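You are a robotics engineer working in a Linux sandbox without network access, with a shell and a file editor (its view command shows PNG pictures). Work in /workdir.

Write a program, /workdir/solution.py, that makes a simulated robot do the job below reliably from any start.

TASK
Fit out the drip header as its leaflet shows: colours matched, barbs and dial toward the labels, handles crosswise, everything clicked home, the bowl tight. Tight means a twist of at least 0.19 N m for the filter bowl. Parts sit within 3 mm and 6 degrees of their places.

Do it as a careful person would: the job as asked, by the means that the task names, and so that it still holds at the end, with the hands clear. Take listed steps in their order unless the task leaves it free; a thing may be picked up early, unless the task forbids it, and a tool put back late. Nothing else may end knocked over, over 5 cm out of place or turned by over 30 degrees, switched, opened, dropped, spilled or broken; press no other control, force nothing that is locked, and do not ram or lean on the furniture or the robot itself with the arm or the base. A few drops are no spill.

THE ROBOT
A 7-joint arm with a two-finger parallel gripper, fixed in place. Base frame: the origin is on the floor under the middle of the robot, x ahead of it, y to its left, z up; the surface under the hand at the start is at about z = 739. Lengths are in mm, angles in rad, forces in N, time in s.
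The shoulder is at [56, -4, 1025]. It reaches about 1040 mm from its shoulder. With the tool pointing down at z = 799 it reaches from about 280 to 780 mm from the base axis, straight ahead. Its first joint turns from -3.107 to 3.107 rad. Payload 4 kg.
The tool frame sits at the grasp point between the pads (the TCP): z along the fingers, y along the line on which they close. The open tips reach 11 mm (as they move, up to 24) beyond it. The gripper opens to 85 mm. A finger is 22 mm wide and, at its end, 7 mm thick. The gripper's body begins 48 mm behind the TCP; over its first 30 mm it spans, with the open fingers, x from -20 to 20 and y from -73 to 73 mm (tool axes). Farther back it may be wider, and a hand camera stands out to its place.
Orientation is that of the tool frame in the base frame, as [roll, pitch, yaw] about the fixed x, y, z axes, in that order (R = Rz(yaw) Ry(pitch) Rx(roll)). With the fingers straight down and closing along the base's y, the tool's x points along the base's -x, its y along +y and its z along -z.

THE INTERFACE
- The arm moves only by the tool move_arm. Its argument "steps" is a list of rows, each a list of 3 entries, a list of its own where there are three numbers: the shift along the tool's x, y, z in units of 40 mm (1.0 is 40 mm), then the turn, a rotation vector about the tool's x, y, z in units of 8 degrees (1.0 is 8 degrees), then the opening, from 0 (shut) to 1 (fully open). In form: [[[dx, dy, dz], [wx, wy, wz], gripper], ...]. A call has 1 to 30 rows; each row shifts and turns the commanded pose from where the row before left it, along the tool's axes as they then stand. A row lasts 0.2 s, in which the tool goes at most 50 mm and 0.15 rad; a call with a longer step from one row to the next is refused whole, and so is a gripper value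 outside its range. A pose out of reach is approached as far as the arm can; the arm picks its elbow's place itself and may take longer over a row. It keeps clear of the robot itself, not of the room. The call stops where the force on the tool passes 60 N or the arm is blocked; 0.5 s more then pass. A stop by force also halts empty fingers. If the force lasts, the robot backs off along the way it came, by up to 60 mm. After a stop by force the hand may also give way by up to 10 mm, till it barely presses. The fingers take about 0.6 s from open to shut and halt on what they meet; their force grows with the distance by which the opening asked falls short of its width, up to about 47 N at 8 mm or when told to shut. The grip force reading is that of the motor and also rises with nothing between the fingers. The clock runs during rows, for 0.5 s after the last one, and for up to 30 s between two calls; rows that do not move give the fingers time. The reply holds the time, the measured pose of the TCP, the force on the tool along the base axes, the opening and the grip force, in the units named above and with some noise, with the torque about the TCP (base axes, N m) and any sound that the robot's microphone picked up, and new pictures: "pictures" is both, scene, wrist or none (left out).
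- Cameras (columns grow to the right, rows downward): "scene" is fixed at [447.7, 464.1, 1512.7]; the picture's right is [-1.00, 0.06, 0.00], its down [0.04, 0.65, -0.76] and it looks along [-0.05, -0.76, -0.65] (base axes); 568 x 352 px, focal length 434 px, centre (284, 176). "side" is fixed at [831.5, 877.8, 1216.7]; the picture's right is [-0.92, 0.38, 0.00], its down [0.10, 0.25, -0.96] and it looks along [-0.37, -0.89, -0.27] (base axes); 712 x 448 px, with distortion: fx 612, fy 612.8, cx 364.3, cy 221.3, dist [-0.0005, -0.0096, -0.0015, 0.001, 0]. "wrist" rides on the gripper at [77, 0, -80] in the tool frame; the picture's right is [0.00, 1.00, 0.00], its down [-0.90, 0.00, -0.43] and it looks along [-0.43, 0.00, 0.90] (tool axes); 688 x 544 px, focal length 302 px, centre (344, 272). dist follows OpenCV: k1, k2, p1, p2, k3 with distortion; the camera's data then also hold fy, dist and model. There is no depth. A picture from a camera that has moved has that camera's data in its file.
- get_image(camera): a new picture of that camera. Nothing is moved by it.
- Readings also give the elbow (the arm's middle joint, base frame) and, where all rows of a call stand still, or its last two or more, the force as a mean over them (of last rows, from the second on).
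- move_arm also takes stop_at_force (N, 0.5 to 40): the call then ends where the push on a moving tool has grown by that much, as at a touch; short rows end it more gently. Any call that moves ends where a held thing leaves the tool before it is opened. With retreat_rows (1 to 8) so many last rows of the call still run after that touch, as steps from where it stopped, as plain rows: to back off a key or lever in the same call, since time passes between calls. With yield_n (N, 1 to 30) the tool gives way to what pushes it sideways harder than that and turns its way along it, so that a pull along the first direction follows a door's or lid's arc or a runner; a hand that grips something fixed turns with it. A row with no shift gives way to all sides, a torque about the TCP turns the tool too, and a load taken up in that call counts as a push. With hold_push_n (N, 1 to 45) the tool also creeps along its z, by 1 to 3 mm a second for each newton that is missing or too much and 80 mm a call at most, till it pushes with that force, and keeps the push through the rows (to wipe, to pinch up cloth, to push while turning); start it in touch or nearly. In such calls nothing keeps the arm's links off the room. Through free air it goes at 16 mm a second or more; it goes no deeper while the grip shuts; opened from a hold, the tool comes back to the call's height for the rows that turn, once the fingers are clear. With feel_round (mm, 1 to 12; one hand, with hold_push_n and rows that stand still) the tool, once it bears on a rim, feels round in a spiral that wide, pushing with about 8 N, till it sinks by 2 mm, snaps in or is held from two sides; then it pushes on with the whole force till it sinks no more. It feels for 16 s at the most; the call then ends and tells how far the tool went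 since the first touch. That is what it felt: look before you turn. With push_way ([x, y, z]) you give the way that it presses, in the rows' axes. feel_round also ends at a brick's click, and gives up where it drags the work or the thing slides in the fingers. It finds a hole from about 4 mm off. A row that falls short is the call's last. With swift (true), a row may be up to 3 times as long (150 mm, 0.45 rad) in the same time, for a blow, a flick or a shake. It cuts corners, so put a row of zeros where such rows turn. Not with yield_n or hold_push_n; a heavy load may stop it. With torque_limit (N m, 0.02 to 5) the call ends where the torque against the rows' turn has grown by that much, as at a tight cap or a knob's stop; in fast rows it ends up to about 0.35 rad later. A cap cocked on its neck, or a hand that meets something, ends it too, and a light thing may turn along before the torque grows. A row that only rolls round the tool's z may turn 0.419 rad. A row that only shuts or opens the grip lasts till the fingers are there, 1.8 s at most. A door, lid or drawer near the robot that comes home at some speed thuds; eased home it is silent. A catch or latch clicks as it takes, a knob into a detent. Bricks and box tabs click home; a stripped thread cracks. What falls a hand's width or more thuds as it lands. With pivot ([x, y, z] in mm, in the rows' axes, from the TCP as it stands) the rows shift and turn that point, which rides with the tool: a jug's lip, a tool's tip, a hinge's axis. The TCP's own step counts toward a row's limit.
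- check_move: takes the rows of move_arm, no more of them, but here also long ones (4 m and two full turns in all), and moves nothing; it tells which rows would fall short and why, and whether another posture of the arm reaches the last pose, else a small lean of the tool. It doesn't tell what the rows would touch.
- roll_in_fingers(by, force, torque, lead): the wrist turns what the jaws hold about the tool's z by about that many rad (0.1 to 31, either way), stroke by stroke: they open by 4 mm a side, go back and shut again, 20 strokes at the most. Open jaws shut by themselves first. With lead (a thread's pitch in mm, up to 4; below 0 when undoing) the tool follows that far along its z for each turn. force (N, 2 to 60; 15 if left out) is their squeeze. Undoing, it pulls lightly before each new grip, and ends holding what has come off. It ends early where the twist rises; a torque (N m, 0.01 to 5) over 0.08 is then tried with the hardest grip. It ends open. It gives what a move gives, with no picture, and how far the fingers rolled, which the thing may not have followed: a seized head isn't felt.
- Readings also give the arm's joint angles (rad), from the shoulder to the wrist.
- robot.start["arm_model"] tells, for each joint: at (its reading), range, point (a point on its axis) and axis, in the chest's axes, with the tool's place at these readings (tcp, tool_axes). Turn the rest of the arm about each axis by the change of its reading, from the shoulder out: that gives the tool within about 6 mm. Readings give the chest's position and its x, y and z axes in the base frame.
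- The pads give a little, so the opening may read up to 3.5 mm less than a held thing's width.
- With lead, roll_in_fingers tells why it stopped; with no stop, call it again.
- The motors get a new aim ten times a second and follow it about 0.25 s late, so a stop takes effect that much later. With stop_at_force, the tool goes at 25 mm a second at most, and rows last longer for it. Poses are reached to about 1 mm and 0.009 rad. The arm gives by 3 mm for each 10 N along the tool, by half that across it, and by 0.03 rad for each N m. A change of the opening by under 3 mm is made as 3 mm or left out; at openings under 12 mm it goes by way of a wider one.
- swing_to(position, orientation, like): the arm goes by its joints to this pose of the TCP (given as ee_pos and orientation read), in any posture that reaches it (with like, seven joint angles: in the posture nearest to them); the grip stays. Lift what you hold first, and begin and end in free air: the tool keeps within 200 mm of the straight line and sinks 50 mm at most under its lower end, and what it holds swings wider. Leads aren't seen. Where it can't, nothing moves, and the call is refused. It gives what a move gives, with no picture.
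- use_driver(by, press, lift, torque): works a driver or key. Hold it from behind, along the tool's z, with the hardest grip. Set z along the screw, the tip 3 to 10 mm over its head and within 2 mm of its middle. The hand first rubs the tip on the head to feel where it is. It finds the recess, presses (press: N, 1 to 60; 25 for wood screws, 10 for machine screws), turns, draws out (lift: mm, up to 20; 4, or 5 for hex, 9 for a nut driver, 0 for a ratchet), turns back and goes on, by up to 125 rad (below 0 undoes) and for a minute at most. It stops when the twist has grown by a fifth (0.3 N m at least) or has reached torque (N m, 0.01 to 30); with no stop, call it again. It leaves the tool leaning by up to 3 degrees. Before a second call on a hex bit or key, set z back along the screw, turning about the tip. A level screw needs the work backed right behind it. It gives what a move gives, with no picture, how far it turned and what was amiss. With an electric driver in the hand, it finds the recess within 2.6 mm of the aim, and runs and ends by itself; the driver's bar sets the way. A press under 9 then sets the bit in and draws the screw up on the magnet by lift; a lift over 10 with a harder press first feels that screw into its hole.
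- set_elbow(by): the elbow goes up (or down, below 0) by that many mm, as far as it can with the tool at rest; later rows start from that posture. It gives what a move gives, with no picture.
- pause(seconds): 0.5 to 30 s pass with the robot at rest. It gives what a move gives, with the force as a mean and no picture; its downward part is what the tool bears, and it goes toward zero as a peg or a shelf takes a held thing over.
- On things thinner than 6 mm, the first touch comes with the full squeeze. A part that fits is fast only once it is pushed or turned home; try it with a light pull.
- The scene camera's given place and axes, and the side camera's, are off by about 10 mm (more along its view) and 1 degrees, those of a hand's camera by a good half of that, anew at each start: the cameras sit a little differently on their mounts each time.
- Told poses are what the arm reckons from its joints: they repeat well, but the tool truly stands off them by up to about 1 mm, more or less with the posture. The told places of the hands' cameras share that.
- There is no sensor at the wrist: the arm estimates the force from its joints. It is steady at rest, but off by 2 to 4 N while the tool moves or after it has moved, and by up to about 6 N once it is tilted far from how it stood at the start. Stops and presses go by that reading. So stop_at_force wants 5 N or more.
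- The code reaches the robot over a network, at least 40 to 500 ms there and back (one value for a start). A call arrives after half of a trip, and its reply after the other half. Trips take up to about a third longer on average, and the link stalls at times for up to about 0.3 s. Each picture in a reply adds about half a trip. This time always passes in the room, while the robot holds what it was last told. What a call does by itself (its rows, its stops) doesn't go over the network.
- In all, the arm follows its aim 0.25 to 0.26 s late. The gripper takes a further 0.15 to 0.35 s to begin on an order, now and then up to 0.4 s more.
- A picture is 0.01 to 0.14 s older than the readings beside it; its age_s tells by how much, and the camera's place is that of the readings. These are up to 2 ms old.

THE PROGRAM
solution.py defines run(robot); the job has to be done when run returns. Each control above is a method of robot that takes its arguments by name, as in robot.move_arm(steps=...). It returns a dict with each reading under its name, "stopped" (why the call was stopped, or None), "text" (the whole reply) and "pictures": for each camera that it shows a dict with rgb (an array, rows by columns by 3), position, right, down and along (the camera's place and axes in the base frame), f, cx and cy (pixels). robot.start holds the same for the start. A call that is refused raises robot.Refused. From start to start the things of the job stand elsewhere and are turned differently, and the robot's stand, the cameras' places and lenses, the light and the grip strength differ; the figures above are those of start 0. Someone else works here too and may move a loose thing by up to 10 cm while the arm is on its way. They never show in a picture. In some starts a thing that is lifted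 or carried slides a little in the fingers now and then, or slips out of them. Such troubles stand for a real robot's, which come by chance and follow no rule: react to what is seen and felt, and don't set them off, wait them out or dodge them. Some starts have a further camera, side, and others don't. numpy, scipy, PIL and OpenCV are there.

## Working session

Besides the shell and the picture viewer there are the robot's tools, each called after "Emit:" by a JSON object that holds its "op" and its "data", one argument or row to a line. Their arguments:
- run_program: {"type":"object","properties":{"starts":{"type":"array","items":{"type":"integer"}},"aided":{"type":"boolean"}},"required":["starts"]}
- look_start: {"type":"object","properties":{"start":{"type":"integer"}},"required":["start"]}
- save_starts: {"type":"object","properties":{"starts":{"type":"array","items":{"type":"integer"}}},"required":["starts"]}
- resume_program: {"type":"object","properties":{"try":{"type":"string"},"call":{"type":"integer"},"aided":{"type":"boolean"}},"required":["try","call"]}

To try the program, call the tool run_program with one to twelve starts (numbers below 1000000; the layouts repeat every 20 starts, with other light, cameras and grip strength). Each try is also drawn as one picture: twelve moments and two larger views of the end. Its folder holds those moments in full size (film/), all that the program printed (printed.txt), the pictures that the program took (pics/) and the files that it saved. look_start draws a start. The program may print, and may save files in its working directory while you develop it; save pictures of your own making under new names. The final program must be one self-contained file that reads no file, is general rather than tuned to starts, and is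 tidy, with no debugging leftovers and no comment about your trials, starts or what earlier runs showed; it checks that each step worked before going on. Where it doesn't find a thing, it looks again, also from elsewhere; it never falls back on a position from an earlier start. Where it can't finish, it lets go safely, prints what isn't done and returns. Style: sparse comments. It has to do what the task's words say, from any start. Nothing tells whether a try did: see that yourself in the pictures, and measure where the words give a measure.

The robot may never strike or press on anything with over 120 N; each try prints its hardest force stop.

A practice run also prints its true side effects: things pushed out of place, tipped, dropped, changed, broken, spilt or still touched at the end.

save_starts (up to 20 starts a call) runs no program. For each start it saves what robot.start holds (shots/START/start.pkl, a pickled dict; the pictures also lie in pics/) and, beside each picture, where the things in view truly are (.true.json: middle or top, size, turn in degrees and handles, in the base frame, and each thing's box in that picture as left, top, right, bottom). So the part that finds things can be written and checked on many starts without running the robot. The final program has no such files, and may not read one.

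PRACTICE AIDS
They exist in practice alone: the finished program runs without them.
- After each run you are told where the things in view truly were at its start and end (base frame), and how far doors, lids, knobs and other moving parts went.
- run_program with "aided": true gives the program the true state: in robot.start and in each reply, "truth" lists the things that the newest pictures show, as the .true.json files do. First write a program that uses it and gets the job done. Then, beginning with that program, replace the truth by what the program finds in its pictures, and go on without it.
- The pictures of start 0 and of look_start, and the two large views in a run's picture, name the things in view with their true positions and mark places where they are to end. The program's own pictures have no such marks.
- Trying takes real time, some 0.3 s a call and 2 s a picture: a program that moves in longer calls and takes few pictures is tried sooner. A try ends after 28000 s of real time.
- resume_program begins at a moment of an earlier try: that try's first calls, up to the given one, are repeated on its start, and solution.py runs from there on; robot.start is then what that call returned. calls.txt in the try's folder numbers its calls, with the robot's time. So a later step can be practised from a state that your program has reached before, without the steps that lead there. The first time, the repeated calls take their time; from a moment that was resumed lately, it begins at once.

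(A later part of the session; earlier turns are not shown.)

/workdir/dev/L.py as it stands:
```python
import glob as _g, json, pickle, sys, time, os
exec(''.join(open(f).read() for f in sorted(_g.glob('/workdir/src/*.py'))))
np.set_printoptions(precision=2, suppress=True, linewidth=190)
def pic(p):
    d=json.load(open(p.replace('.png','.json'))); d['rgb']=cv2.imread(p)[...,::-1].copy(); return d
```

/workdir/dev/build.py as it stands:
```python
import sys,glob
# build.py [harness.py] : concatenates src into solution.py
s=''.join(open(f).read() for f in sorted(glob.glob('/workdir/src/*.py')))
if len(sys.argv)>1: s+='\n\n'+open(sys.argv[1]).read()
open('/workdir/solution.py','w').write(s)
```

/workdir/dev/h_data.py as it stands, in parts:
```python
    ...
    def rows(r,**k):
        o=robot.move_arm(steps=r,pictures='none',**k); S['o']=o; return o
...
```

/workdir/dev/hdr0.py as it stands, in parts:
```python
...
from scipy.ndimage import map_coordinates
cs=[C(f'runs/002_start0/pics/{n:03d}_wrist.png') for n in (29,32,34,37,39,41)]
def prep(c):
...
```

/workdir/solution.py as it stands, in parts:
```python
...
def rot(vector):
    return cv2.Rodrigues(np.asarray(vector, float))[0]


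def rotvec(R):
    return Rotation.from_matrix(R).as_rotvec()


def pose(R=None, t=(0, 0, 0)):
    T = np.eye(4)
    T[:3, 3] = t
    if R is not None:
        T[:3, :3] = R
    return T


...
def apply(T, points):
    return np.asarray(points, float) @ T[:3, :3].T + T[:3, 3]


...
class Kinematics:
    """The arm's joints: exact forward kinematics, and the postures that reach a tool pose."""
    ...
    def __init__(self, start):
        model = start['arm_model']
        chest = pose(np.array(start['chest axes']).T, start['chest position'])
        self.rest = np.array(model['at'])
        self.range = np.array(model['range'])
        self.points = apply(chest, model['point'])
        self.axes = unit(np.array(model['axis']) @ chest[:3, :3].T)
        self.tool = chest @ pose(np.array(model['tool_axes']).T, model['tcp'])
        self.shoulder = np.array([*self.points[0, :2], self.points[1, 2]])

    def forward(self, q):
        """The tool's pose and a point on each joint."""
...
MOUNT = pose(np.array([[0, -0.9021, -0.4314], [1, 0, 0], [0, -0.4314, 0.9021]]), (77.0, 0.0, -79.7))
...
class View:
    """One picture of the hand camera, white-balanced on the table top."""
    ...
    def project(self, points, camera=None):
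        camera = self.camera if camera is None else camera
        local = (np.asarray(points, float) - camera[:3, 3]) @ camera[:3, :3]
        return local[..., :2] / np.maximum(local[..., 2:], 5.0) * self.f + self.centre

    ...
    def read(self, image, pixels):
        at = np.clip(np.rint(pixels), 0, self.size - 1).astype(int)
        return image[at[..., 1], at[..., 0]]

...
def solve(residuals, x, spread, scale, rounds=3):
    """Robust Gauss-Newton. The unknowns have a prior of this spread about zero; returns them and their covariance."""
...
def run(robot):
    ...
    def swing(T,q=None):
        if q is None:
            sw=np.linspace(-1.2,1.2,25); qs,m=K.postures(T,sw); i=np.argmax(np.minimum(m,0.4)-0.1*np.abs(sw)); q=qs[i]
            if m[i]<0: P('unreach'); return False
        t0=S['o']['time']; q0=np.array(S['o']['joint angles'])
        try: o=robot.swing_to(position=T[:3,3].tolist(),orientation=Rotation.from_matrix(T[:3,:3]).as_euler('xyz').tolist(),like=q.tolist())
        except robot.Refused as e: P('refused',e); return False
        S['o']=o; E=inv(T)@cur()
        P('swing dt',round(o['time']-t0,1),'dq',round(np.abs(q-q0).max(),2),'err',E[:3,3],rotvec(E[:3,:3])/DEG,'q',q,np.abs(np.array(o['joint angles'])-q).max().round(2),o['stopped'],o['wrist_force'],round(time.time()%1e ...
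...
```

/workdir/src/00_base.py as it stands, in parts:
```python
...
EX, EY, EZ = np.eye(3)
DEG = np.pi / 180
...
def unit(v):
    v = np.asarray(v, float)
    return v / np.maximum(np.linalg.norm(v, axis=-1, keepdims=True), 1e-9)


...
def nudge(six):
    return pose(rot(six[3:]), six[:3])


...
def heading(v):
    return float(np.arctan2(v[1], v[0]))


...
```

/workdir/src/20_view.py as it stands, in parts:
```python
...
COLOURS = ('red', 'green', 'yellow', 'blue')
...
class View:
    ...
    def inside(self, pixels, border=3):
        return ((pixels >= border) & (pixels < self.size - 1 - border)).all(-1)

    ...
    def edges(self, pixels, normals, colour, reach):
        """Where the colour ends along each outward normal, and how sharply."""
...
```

```bash
cd /workdir; cut -c1-220 runs/004_start0/log.txt; head -5 runs/004_start10/log.txt; for s in 5 6 13 14; do grep -c . runs/004_start$s/log.txt; head -1 runs/004_start$s/log.txt;  done; grep -h -E "refus|unreach" runs/004*/log.txt
```

```text
swing dt 6.8 dq 2.52 err [-0.38  0.08 -0.09] [0.01 0.05 0.17] q [-2.53  0.26 -2.51  1.87  0.29  1.06 -0.31] 0.16 None [0.1, -1.4, 1.2] 8800
header [ 572.2  -225.65  739.  ] -135.0292653098686
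swing dt 7.8 dq 2.67 err [-0.01  0.27 -0.36] [-0.04 -0.29 -0.1 ] q [ 0.26  0.44 -0.    1.33  0.42  1.17 -1.17] 0.01 None [0.2, -1.9, 1.7] 8813
swing dt 6.1 dq 1.94 err [-0.38 -0.25 -0.42] [0.01 0.05 0.06] q [ 1.65  0.07  1.95  1.93  0.19  0.86 -0.6 ] 0.22 None [-0.3, -1.3, 0.4] 8822
swing dt 4.5 dq 1.07 err [0.1  0.5  0.37] [ 0.16 -0.35 -0.15] q [ 1.07  0.09  2.38  1.97 -0.36  0.88  0.69] 0.12 None [2.0, -1.0, 1.5] 8829
swing dt 8.0 dq 2.8 err [-0.24 -0.23 -0.24] [ 0.11 -0.29 -0.05] q [-1.8   0.37  0.    1.44 -0.42  1.12  1.15] 0.04 None [1.1, -1.5, 0.3] 8843
swing dt 11.2 dq 3.58 err [ 0.22 -0.4   0.07] [ 0.16  0.04 -0.08] q [-0.51  0.44  0.    1.94  0.68  0.72 -2.41] 0.04 None [0.9, -2.2, -0.1] 8873
swing dt 7.8 dq 2.29 err [-0.1  -0.06  0.18] [ 0.02 -0.02  0.18] q [-0.69  0.48  0.    1.72  0.01  0.86 -0.1 ] 0.01 None [0.3, -1.6, 1.5] 8893
swing dt 7.4 dq 2.25 err [ 0.22 -0.04 -0.19] [ 0.06 -0.24 -0.16] q [-0.8   0.4   0.    1.99 -0.64  0.58  2.14] 0.03 None [-0.2, -0.7, 0.0] 8907
unreach
unreach
grip 0.6 51.1 0.0 61.5
grip 0.25 21.3 0.1 63.2
grip 0.0 0.0 34.4 64.7
step [0, 0, 0] [0. 0. 0.] [0. 0. 0.] 66.5 [-0.2, -0.7, 0.0]
step [0, 0, 0] [0. 0. 0.] [0. 0. 0.] 67.3 [-0.2, -0.7, 0.0]
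step [0.5, 0, 0] [0. 0. 0.] [0. 0. 0.] 68.2 [-0.1, -0.7, 0.0]
step [0.5, 0, 0] [0. 0. 0.] [0. 0. 0.] 69.0 [-0.2, -0.7, 0.0]
step [0.5, 0, 0] [ 1.52 -0.09  0.59] [0. 0. 0.] 69.8 [-0.2, -1.1, 0.3]
step [0, 0.3, 0] [-0.13 -0.   -0.05] [0. 0. 0.] 70.6 [-0.2, -1.0, 0.4]
step [0, 0, 0] [0. 0. 0.] [0. 0. 0.] 71.5 [-0.2, -1.1, 0.3]
step [-1.5, -0.3, 0] [-1.25  0.09 -0.5 ] [ 0.06 -0.    0.  ] 72.3 [0.1, -0.8, 1.3]
step [0, 0, 30] [-0.01  0.43 30.4 ] [-0.13  0.15  0.1 ] 73.1 [1.4, -1.2, 2.0]
step [0, 0, 0] [-0.   -0.31 -0.21] [-0.02  0.14 -0.07] 74.0 [1.3, -2.0, 1.4]
step [0, 0, -30] [ -0.62   0.14 -30.3 ] [-0.11  0.    0.  ] 74.8 [0.0, -2.6, 0.2]
step [0, 0, 0] [-0.14  0.04  0.62] [ 0.11 -0.   -0.  ] 75.8 [-0.3, -2.5, 0.6]
swing dt 6.8 dq 2.07 err [ 0.   -0.41 -0.17] [-0.16  0.14 -0.1 ] q [-0.01  0.11  0.    1.6  -0.72  1.43  0.05] 0.04 None [-0.3, -0.1, 0.8] 8974
swing dt 5.5 dq 1.57 err [-0.19  0.19 -0.09] [-0.12 -0.04 -0.25] q [-0.01  0.11  0.    1.6  -0.72  1.43 -1.52] 0.05 None [0.2, 0.8, 1.7] 8992
swing dt 5.3 dq 1.56 err [ 0.43  0.2  -0.03] [ 0.24 -0.13  0.2 ] q [-0.01  0.11  0.    1.6  -0.72  1.43  0.05] 0.04 None [-0.6, 1.1, 1.9] 9021
swing dt 5.6 dq 1.57 err [ 0.03  0.18 -0.15] [ 0.15 -0.04 -0.07] q [-0.01  0.11  0.    1.6  -0.72  1.43 -1.52] 0.05 None [-0.1, 1.3, 2.6] 9043
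swing dt 5.4 dq 1.56 err [-0.36 -0.14 -0.66] [0.13 0.03 0.22] q [-0.01  0.11  0.    1.6  -0.72  1.43  0.05] 0.04 None [0.0, 1.4, 2.5] 9083
swing dt 5.5 dq 1.57 err [-0.14 -0.31 -0.14] [-0.18 -0.15 -0.24] q [-0.01  0.11  0.    1.6  -0.72  1.43 -1.52] 0.04 None [0.5, 0.6, 1.8] 9111
swing dt 12.5 dq 4.74 err [ 0.29 -0.01 -0.1 ] [ 0.03  0.05 -0.25] q [-2.53  0.26 -2.51  1.87  0.29  1.06 -0.31] 0.17 None [-0.8, 2.4, -1.4] 8809
header [517.32 547.09 739.  ] -89.76468006636493
unreach
swing dt 10.3 dq 3.61 err [-0.18  0.1  -0.43] [ 0.23 -0.29 -0.05] q [ 1.22  0.54 -0.    1.17  0.43  1.3  -1.31] 0.01 None [1.2, 0.1, 1.2] 8826
swing dt 6.2 dq 2.13 err [-0.45  0.6   0.1 ] [ 0.11 -0.18 -0.05] q [-0.92  0.07 -1.89  1.92  0.51  1.03 -1.18] 0.22 None [-1.2, 1.9, 1.7] 8836
26
swing dt 6.9 dq 2.53 err [-0.63  0.01 -0.09] [ 0.01 -0.23  0.17] q [-2.53  0.26 -2.51  1.87  0.29  1.06 -0.31] 0.17 None [-0.2, 0.7, 1.0] 8825
26
swing dt 8.8 dq 2.8 err [-0.58  0.18  0.15] [-0.16 -0.06 -0.09] q [-2.53  0.26 -2.51  1.87  0.29  1.06 -0.31] 0.16 None [-0.5, -0.8, 0.6] 8804
26
swing dt 8.9 dq 3.35 err [-0.28 -0.1   0.07] [ 0.25 -0.06 -0.09] q [-2.53  0.26 -2.51  1.87  0.29  1.06 -0.31] 0.18 None [-1.2, -1.7, 0.7] 8828
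26
swing dt 12.4 dq 4.7 err [-0.01  0.07  0.09] [ 0.25 -0.06 -0.09] q [-2.53  0.26 -2.51  1.87  0.29  1.06 -0.31] 0.17 None [0.3, 0.3, -2.8] 8808
unreach
unreach
unreach
refused it found no way there; nothing moved
unreach
unreach
unreach
unreach
unreach
unreach
unreach
unreach
```

```bash
cd /workdir
cat > /tmp/i.py <<'E'
exec(open('/workdir/dev/L.py').read())
import re
for run,s in (('003_start1',1),('003_start6',6)):
    d=pickle.load(open(f'shots/{s}/start.pkl','rb')); K=Kinematics(d)
    Q=[d['joint angles']]+[json.loads(l[l.rindex('['):]) for l in open(f'runs/{run}/log.txt')]
    Q=np.array(Q)
    def jac(q):
        T=np.eye(4);ax=[];pt=[]
        for p,a,c in zip(K.points,K.axes,q-K.rest):
            pt.append(apply(T,p));ax.append(T[:3,:3]@a);R=rot(a*c);T=T@pose(R,p-R@p)
        T=T@K.tool;ax=np.array(ax);return T,np.vstack([np.cross(ax,T[:3,3]-np.array(pt)).T/1000,ax.T])
    for q0,q1 in list(zip(Q[:-1],Q[1:]))[3:16]:
        A,B=K.forward(q0)[0],K.forward(q1)[0]; rv=rotvec(A[:3,:3].T@B[:3,:3]); q=q0.copy()
        for f in np.linspace(0,1,60)[1:]:
            G=pose(A[:3,:3]@rot(rv*f),A[:3,3]+(B[:3,3]-A[:3,3])*f)
            for _ in range(2):
                T,J=jac(q); e=np.r_[(G[:3,3]-T[:3,3])/1000,rotvec(G[:3,:3]@T[:3,:3].T)]
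                q=q+J.T@np.linalg.solve(J@J.T+1e-5*np.eye(6),e)
        print(q0,q1,'q3 pred %.2f'%q[2],'elbow z',K.forward(q1)[1][3,2].round(),K.forward(q)[1][3,2].round())
H,pics=pickle.load(open('runs/004_start0/data.pkl','rb'))
ims=[]
for tag,gap,p,T in pics:
    if tag=='hand':
        v=View(p,gap,MOUNT); v.camera=pose(np.column_stack([p['right'],p['down'],p['along']]),p['position'])
        im=(255*(p['rgb'][...,::-1]/255.)**0.55).astype(np.uint8); k=2.2; c=v.project(T[:3,3]); 
        im=cv2.resize(im,None,fx=k,fy=k,interpolation=cv2.INTER_CUBIC)
        ax=0 if len(ims)%2==0 else 1
        for z in range(-200,41,20):
            for x in range(-100,101,20):
                P=np.zeros(3);P[ax]=x;P[2]=z;u=(v.project(apply(T,P))+.5)*k; cv2.circle(im,tuple(int(a) for a in u),3 if x==0 and z%100==0 else 1,(0,0,255),-1)
        ims.append(im[int(c[1]*k)-480:,int(c[0]*k)-260:int(c[0]*k)+260][:590])
cv2.imwrite('/tmp/m.png',np.vstack([np.hstack(ims[0::2]),np.hstack(ims[1::2])]))
E
python3 /tmp/i.py
```

```text
[-1.17  0.48 -0.03  2.27  0.98 -0.06  2.31] [-0.43  0.67  0.63  1.98  0.1   0.61  1.45] q3 pred 0.63 elbow z 1353.0 1353.0
[-0.43  0.67  0.63  1.98  0.1   0.61  1.45] [-0.57  0.69  0.8   1.96 -0.55  0.91  0.7 ] q3 pred 0.79 elbow z 1347.0 1347.0
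[-0.57  0.69  0.8   1.96 -0.55  0.91  0.7 ] [-0.96  0.52  0.21  1.92 -0.07  0.66  2.31] q3 pred 0.23 elbow z 1390.0 1390.0
[-0.96  0.52  0.21  1.92 -0.07  0.66  2.31] [-1.89  1.91 -2.25  2.05  1.61  1.9   3.06] q3 pred -0.84 elbow z 891.0 1339.0
[-1.89  1.91 -2.25  2.05  1.61  1.9   3.06] [-1.93  1.48 -2.28  1.86  1.26  1.79  3.02] q3 pred -2.43 elbow z 1068.0 1028.0
[-1.93  1.48 -2.28  1.86  1.26  1.79  3.02] [ 0.54  1.16 -1.3   0.84  1.04  1.75  2.61] q3 pred -1.30 elbow z 1200.0 1201.0
[ 0.54  1.16 -1.3   0.84  1.04  1.75  2.61] [ 0.56  1.35 -1.24  0.8   1.06  1.73  2.64] q3 pred -1.24 elbow z 1124.0 1125.0
[ 0.56  1.35 -1.24  0.8   1.06  1.73  2.64] [ 0.23  1.09 -1.23  1.81  1.59  0.99  1.86] q3 pred -1.25 elbow z 1225.0 1221.0
[ 0.23  1.09 -1.23  1.81  1.59  0.99  1.86] [ 0.6   1.1  -0.99  1.37  1.2   1.51  0.63] q3 pred -1.00 elbow z 1222.0 1221.0
[ 0.6   1.1  -0.99  1.37  1.2   1.51  0.63] [ 0.6   0.91 -1.08  1.2   1.09  1.75  0.81] q3 pred -1.08 elbow z 1288.0 1289.0
[ 0.6   0.91 -1.08  1.2   1.09  1.75  0.81] [ 0.49  1.21 -1.24  0.05  1.22  1.99  2.98] q3 pred -1.24 elbow z 1179.0 1179.0
[ 0.49  1.21 -1.24  0.05  1.22  1.99  2.98] [ 0.51  1.26 -1.5   0.02  1.5   1.99  3.01] q3 pred -1.23 elbow z 1158.0 1158.0
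[ 0.51  1.26 -1.5   0.02  1.5   1.99  3.01] [-0.16  1.35 -1.63  1.61  1.71  1.39  2.1 ] q3 pred -1.62 elbow z 1125.0 1127.0
[-1.44  1.51 -1.72  1.32  1.83  1.4   2.42] [-1.07  1.43 -1.48  0.77  1.78  1.82  1.09] q3 pred -1.61 elbow z 1092.0 1073.0
[-1.07  1.43 -1.48  0.77  1.78  1.82  1.09] [-0.95  1.2  -1.35  0.48  1.62  1.93  1.33] q3 pred -1.49 elbow z 1183.0 1172.0
[-0.95  1.2  -1.35  0.48  1.62  1.93  1.33] [-0.71  1.28 -1.45  0.04  1.56  1.86  2.69] q3 pred -1.45 elbow z 1152.0 1152.0
[-0.71  1.28 -1.45  0.04  1.56  1.86  2.69] [-0.72  1.29 -1.45  0.06  1.54  1.86  2.71] q3 pred -1.45 elbow z 1147.0 1147.0
[-0.72  1.29 -1.45  0.06  1.54  1.86  2.71] [-1.26  1.42 -1.54  1.37  1.72  1.26  2.34] q3 pred -1.54 elbow z 1096.0 1095.0
[-1.26  1.42 -1.54  1.37  1.72  1.26  2.34] [-0.88  1.39 -1.37  0.84  1.66  1.77  1.03] q3 pred -1.39 elbow z 1106.0 1103.0
[-0.88  1.39 -1.37  0.84  1.66  1.77  1.03] [-0.79  1.18 -1.27  0.59  1.51  1.9   1.26] q3 pred -1.39 elbow z 1193.0 1182.0
[-0.79  1.18 -1.27  0.59  1.51  1.9   1.26] [-1.29  1.25 -1.57  0.76  1.3   1.89  2.74] q3 pred -1.58 elbow z 1163.0 1162.0
[-1.29  1.25 -1.57  0.76  1.3   1.89  2.74] [-1.26  1.43 -1.48  0.72  1.32  1.87  2.77] q3 pred -1.49 elbow z 1090.0 1088.0
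[-1.26  1.43 -1.48  0.72  1.32  1.87  2.77] [-1.71  1.38 -1.58  1.79  1.75  1.31  2.11] q3 pred -1.57 elbow z 1111.0 1116.0
[-1.71  1.38 -1.58  1.79  1.75  1.31  2.11] [-1.36  1.27 -1.34  1.41  1.51  1.73  0.69] q3 pred -1.43 elbow z 1155.0 1132.0
[-1.36  1.27 -1.34  1.41  1.51  1.73  0.69] [-1.52  1.23 -1.3   1.38  1.07  1.52 -0.66] q3 pred -1.39 elbow z 1172.0 1150.0
[-1.52  1.23 -1.3   1.38  1.07  1.52 -0.66] [-1.56  1.3  -1.53  1.37  1.38  1.59  1.39] q3 pred -1.54 elbow z 1143.0 1141.0
```

View /tmp/m.png

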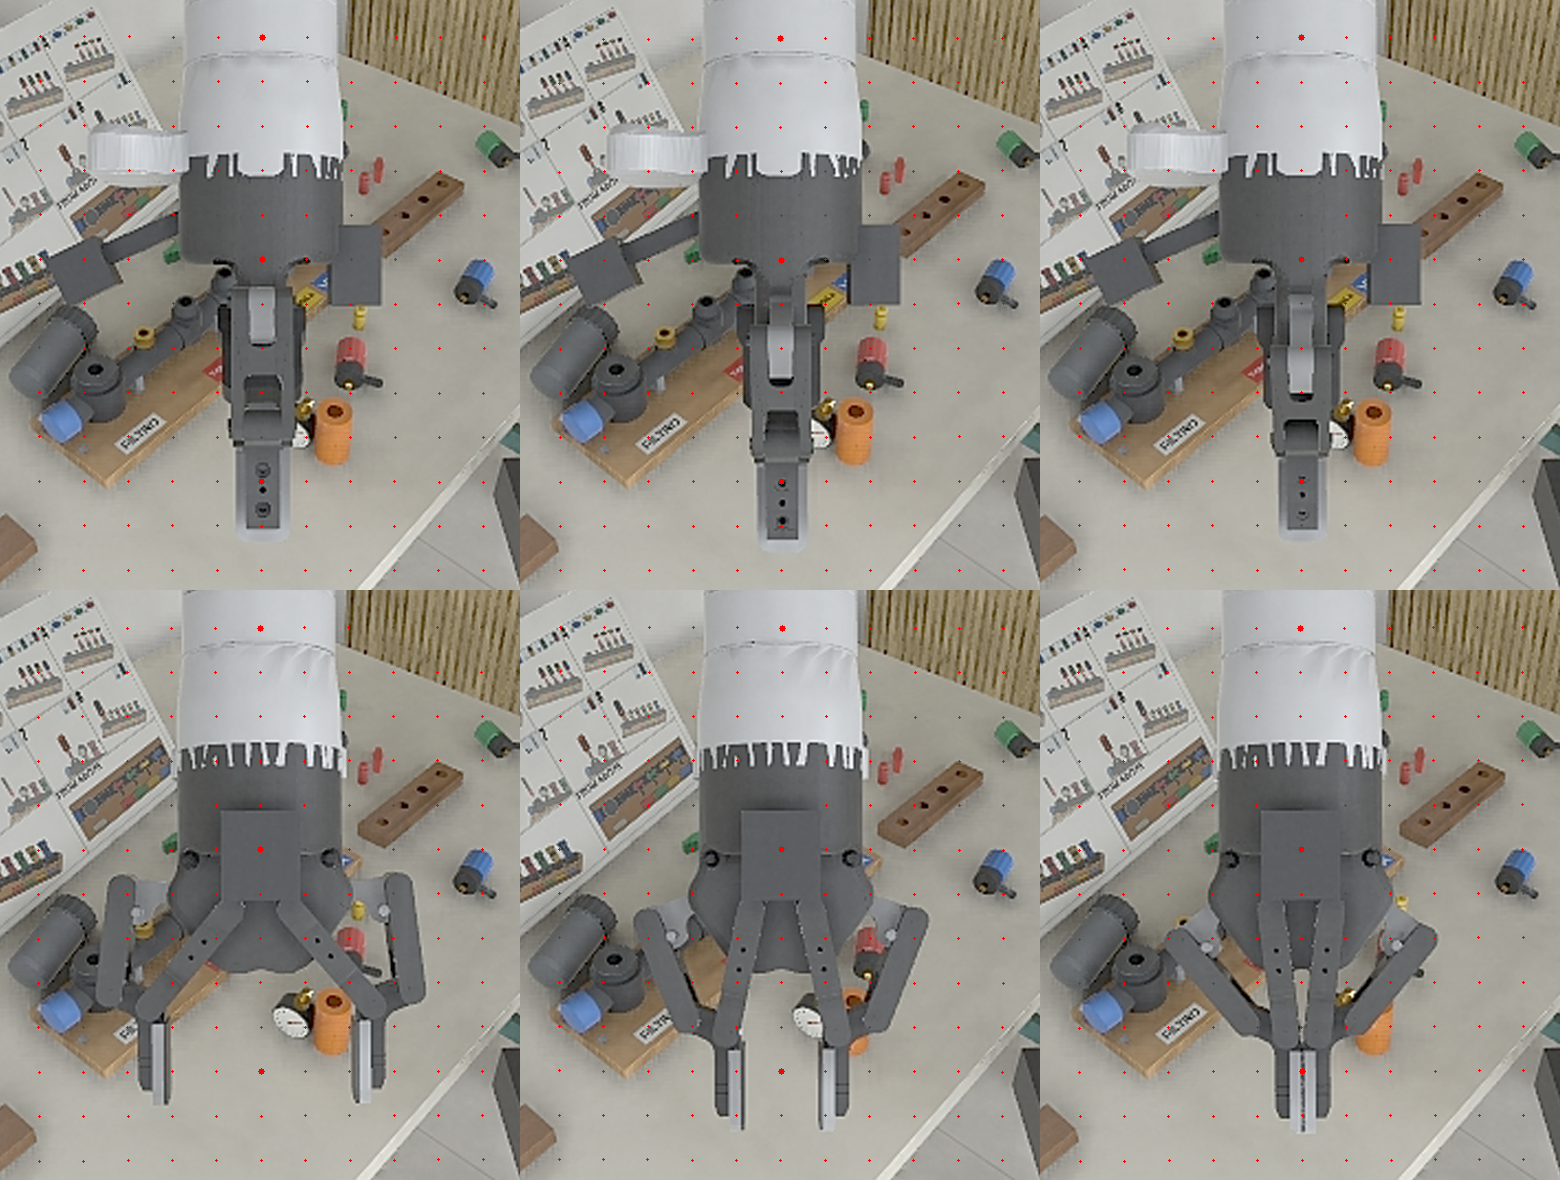

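```bash
cd /workdir && cat > dev/hdr1.py <<'E'
exec(open('/workdir/dev/L.py').read())
from scipy.optimize import least_squares
COL=list(COLOURS)+['white']
def rect(l):
    x,y,a,b=l; P=[];N=[]
    for t in np.linspace(-.85,.85,8):
        for s in (-1,1): P.append((x+t*a,y+s*b)); N.append((0,s))
    for t in np.linspace(-.7,.7,5):
        for s in (-1,1): P.append((x+s*a,y+t*b)); N.append((s,0))
    return np.c_[P,np.full(len(P),15.)],np.c_[N,np.zeros(len(P))]
def circ(x,y,z,r):
    a=np.linspace(0,2*np.pi,24,endpoint=False); N=np.c_[np.cos(a),np.sin(a),0*a]; return N*r+[x,y,z],N
# geometry: x0, pitch, y, a, b, wx, wy, wa, wb, spig x0, z, r, gauge x, z, r, rin, filter z, r
g0=np.array([128,65,-60,28.5,13,-7.5,-58.5,29,10, 128,80,7.5, 66,78,11,5.5,78,8.])
def feats(g):
    F=[(*rect((g[0]+i*g[1],g[2],g[3],g[4])),COL[i],1) for i in range(4)]+[(*rect(g[5:9]),'white',1)]
    F+=[(*circ(g[9]+i*g[1],0,g[10],g[11]),'black',1) for i in range(4)]
    F+=[(*circ(g[12],0,g[13],g[14]),'yellow',1),(*circ(g[12],0,g[13],g[15]),'yellow',-1),(*circ(0,0,g[16],g[17]),'black',1)]
    return F
S=[0,5,6,10,13,14]; D=[]
for s in S:
    H,pics=pickle.load(open(f'runs/004_start{s}/data.pkl','rb'))
    vs=[View(p,gap,MOUNT) for tag,gap,p,T in pics if tag=='calib' or (tag=='finger' and gap>80)]
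    vs=[v for i,v in enumerate(vs) if i==0 or np.abs(v.tool-vs[i-1].tool).max()>5]
    if s==0: vs+=[View(pic(f'runs/002_start0/pics/{n:03d}_wrist.png'),85,MOUNT) for n in (29,32,34,37,39,41)]
    D.append((H,vs))
def finger_free(uv): return (uv[:,1]<320)|((np.abs(uv[:,0]-344)<85)&(uv[:,1]<470))
nv=sum(len(v) for _,v in D)
def unpack(x):
    g=g0+x[:18]; o=18; out=[]
    for H,vs in D:
        e=x[o:o+6];h=x[o+6:o+10];o+=10; Hh=H@nudge([h[0],h[1],h[2],0,0,h[3]]); cams=[]
        for v in vs: cams.append(v.tool@nudge(x[o:o+6])@MOUNT@nudge(e)); o+=6
        out.append((Hh,cams,e))
    return g,out
spread=[5.]*18
for H,vs in D: spread+=[6,6,6,.015,.015,.015,20,20,3,.05]+[.3,.3,.3,.001,.001,.001]*len(vs)
spread=np.array(spread); x=np.zeros(len(spread))
for it,reach in enumerate((14,10,6,4,3,2.5,2)):
    g,out=unpack(x); M=[]
    for k,(H,vs) in enumerate(D):
        for j,v in enumerate(vs):
            cam=out[k][1][j]; uvs=[];ns=[];ws=[]
            for i,(P,N,c,sg) in enumerate(feats(g)):
                uv=v.project(apply(out[k][0],P),cam); n=unit(v.project(apply(out[k][0],P+N*sg),cam)-uv)
                if i<5:
                    tg=unit(v.project(apply(out[k][0],P+np.cross(EZ,N)),cam)-uv); m=tg[:,::-1]*[1,-1]; n=m*np.sign((m*n).sum(1))[:,None]
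                e,st=v.edges(uv,n,c,reach if i<5 else min(reach,4))
                w=v.inside(uv)*finger_free(uv)*(st>(0.1 if c!='black' else 0.04))*(1. if i<5 or it>2 else 0)
                if i==9:
                    d=(cam[:3,3]-out[k][0][:3,3])@out[k][0][:3,:3]-P; w=w*((unit(d)*N).sum(1)<0.0)
                uvs.append(e);ns.append(n);ws.append(w)
            M.append((k,j,np.vstack(uvs),np.vstack(ns),np.concatenate(ws)))
    def res(x):
        g,out=unpack(x); P=np.vstack([f[0] for f in feats(g)]); r=[]
        for k,j,e,n,w in M: r.append(((D[k][1][j].project(apply(out[k][0],P),out[k][1][j])-e)*n).sum(1))
        return np.concatenate(r),np.concatenate([m[4] for m in M])*2
    x,C=solve(res,x,spread,max(reach/3,0.6),1)
    r,w=res(x); print(it,np.median(np.abs(r[w>0])).round(3),(w>0).sum())
g,out=unpack(x); print(g); print(np.sqrt(np.diag(C))[:18])
o=18
for s,(H,vs),(Hh,cams,e) in zip(S,D,out):
    print(s,len(vs),'eye',e[:3],e[3:]/DEG,'sd',np.sqrt(np.diag(C))[o:o+3],'H',Hh[:3,3],(heading(Hh[:3,0])/DEG).__round__(2),'view dev',np.abs(x[o+10:o+10+6*len(vs)].reshape(-1,6)).max(0)*[1,1,1,57,57,57]); o+=10+6*len(vs)
pickle.dump({s:(o[0],o[2]) for s,o in zip(S,out)},open('dev/cal004.pkl','wb'))
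E
time python3 dev/hdr1.py
```

```text
0 0.217 2697
1 0.108 2833
2 0.092 2799
3 0.18 4626
4 0.164 5052
5 0.152 4966
6 0.145 4872
[132.16  64.02 -60.06  27.96  12.94  -0.07 -59.96  28.18  10.12 133.26  76.84   7.54  68.15  71.01  10.95   5.34  69.33   7.94]
[0.15 0.06 0.07 0.03 0.02 0.1  0.08 0.05 0.03 0.15 0.14 0.03 0.1  0.13 0.04 0.03 0.14 0.03]
0 9 eye [-3.3   0.58  5.79] [ 0.15  0.14 -0.14] sd [0.18 0.22 0.39] H [ 575.16 -221.66  738.41] -135.14 view dev [0.34 0.42 0.24 0.06 0.03 0.06]
5 3 eye [0.25 1.36 3.48] [-0.37  0.57  0.26] sd [0.47 0.4  0.81] H [ 574.9  -220.39  739.31] -134.84 view dev [0.05 0.14 0.15 0.01 0.01 0.02]
6 3 eye [-0.13  4.66  4.77] [-0.17 -0.03 -0.01] sd [0.46 0.39 0.8 ] H [513.45 200.23 739.43] -89.96 view dev [0.02 0.1  0.26 0.01 0.   0.01]
10 5 eye [-0.45  3.98 -0.81] [-0.12  0.15  0.08] sd [0.29 0.32 0.56] H [513.69 549.98 739.1 ] -89.99 view dev [0.1  0.08 0.2  0.03 0.02 0.02]
13 3 eye [ -1.88  -2.66 -10.9 ] [-0.2   0.18  0.05] sd [0.53 0.43 0.82] H [563.26 300.26 739.19] -90.1 view dev [0.05 0.1  0.11 0.01 0.01 0.03]
14 3 eye [10.66  3.26  0.37] [ 0.08 -0.43 -0.06] sd [0.49 0.41 0.81] H [ 574.98 -221.32  739.08] -135.06 view dev [0.02 0.03 0.09 0.01 0.01 0.03]
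real	0m5.363s
user	0m5.948s
sys	0m0.600s
```

```bash
cd /workdir && cat > /tmp/j.py <<'E'
exec(open('/workdir/dev/L.py').read())
cal=pickle.load(open('dev/cal004.pkl','rb')); rows=[]
def tip(g): return np.sqrt(56.7**2-(g/2-5.5)**2)-32
for s in (10,13,14):
    H,pics=pickle.load(open(f'runs/004_start{s}/data.pkl','rb')); ims=[]
    for tag,gap,p,T in [q for q in pics if q[0]=='finger'][:3]:
        v=View(p,gap,MOUNT@nudge(cal[s][1])); k=3 
        im=cv2.resize((255*(p['rgb'][...,::-1]/255.)**0.5).astype(np.uint8),None,fx=k,fy=k,interpolation=cv2.INTER_CUBIC)
        for sg in (-1,1):
            for x,y,z in itertools.product((-11,11),(0,7),(0,-37.5)):
                u=(v.project(apply(v.tool,[x,sg*(gap/2+y),tip(gap)+z]))+.5)*k-.5; cv2.circle(im,(int(u[0]),int(u[1])),2,(0,0,255),-1)
        u=(v.project(apply(v.tool,[0,0,tip(gap)]))*k).astype(int)
        ims.append(im[u[1]-100:u[1]+330,u[0]-(110 if gap<80 else -150)-(0 if gap>40 else 150):][:,:560])
    rows.append(np.hstack(ims))
cv2.imwrite('/tmp/m.png',np.vstack(rows))
E
python3 /tmp/j.py
```

```text
(no output)
```

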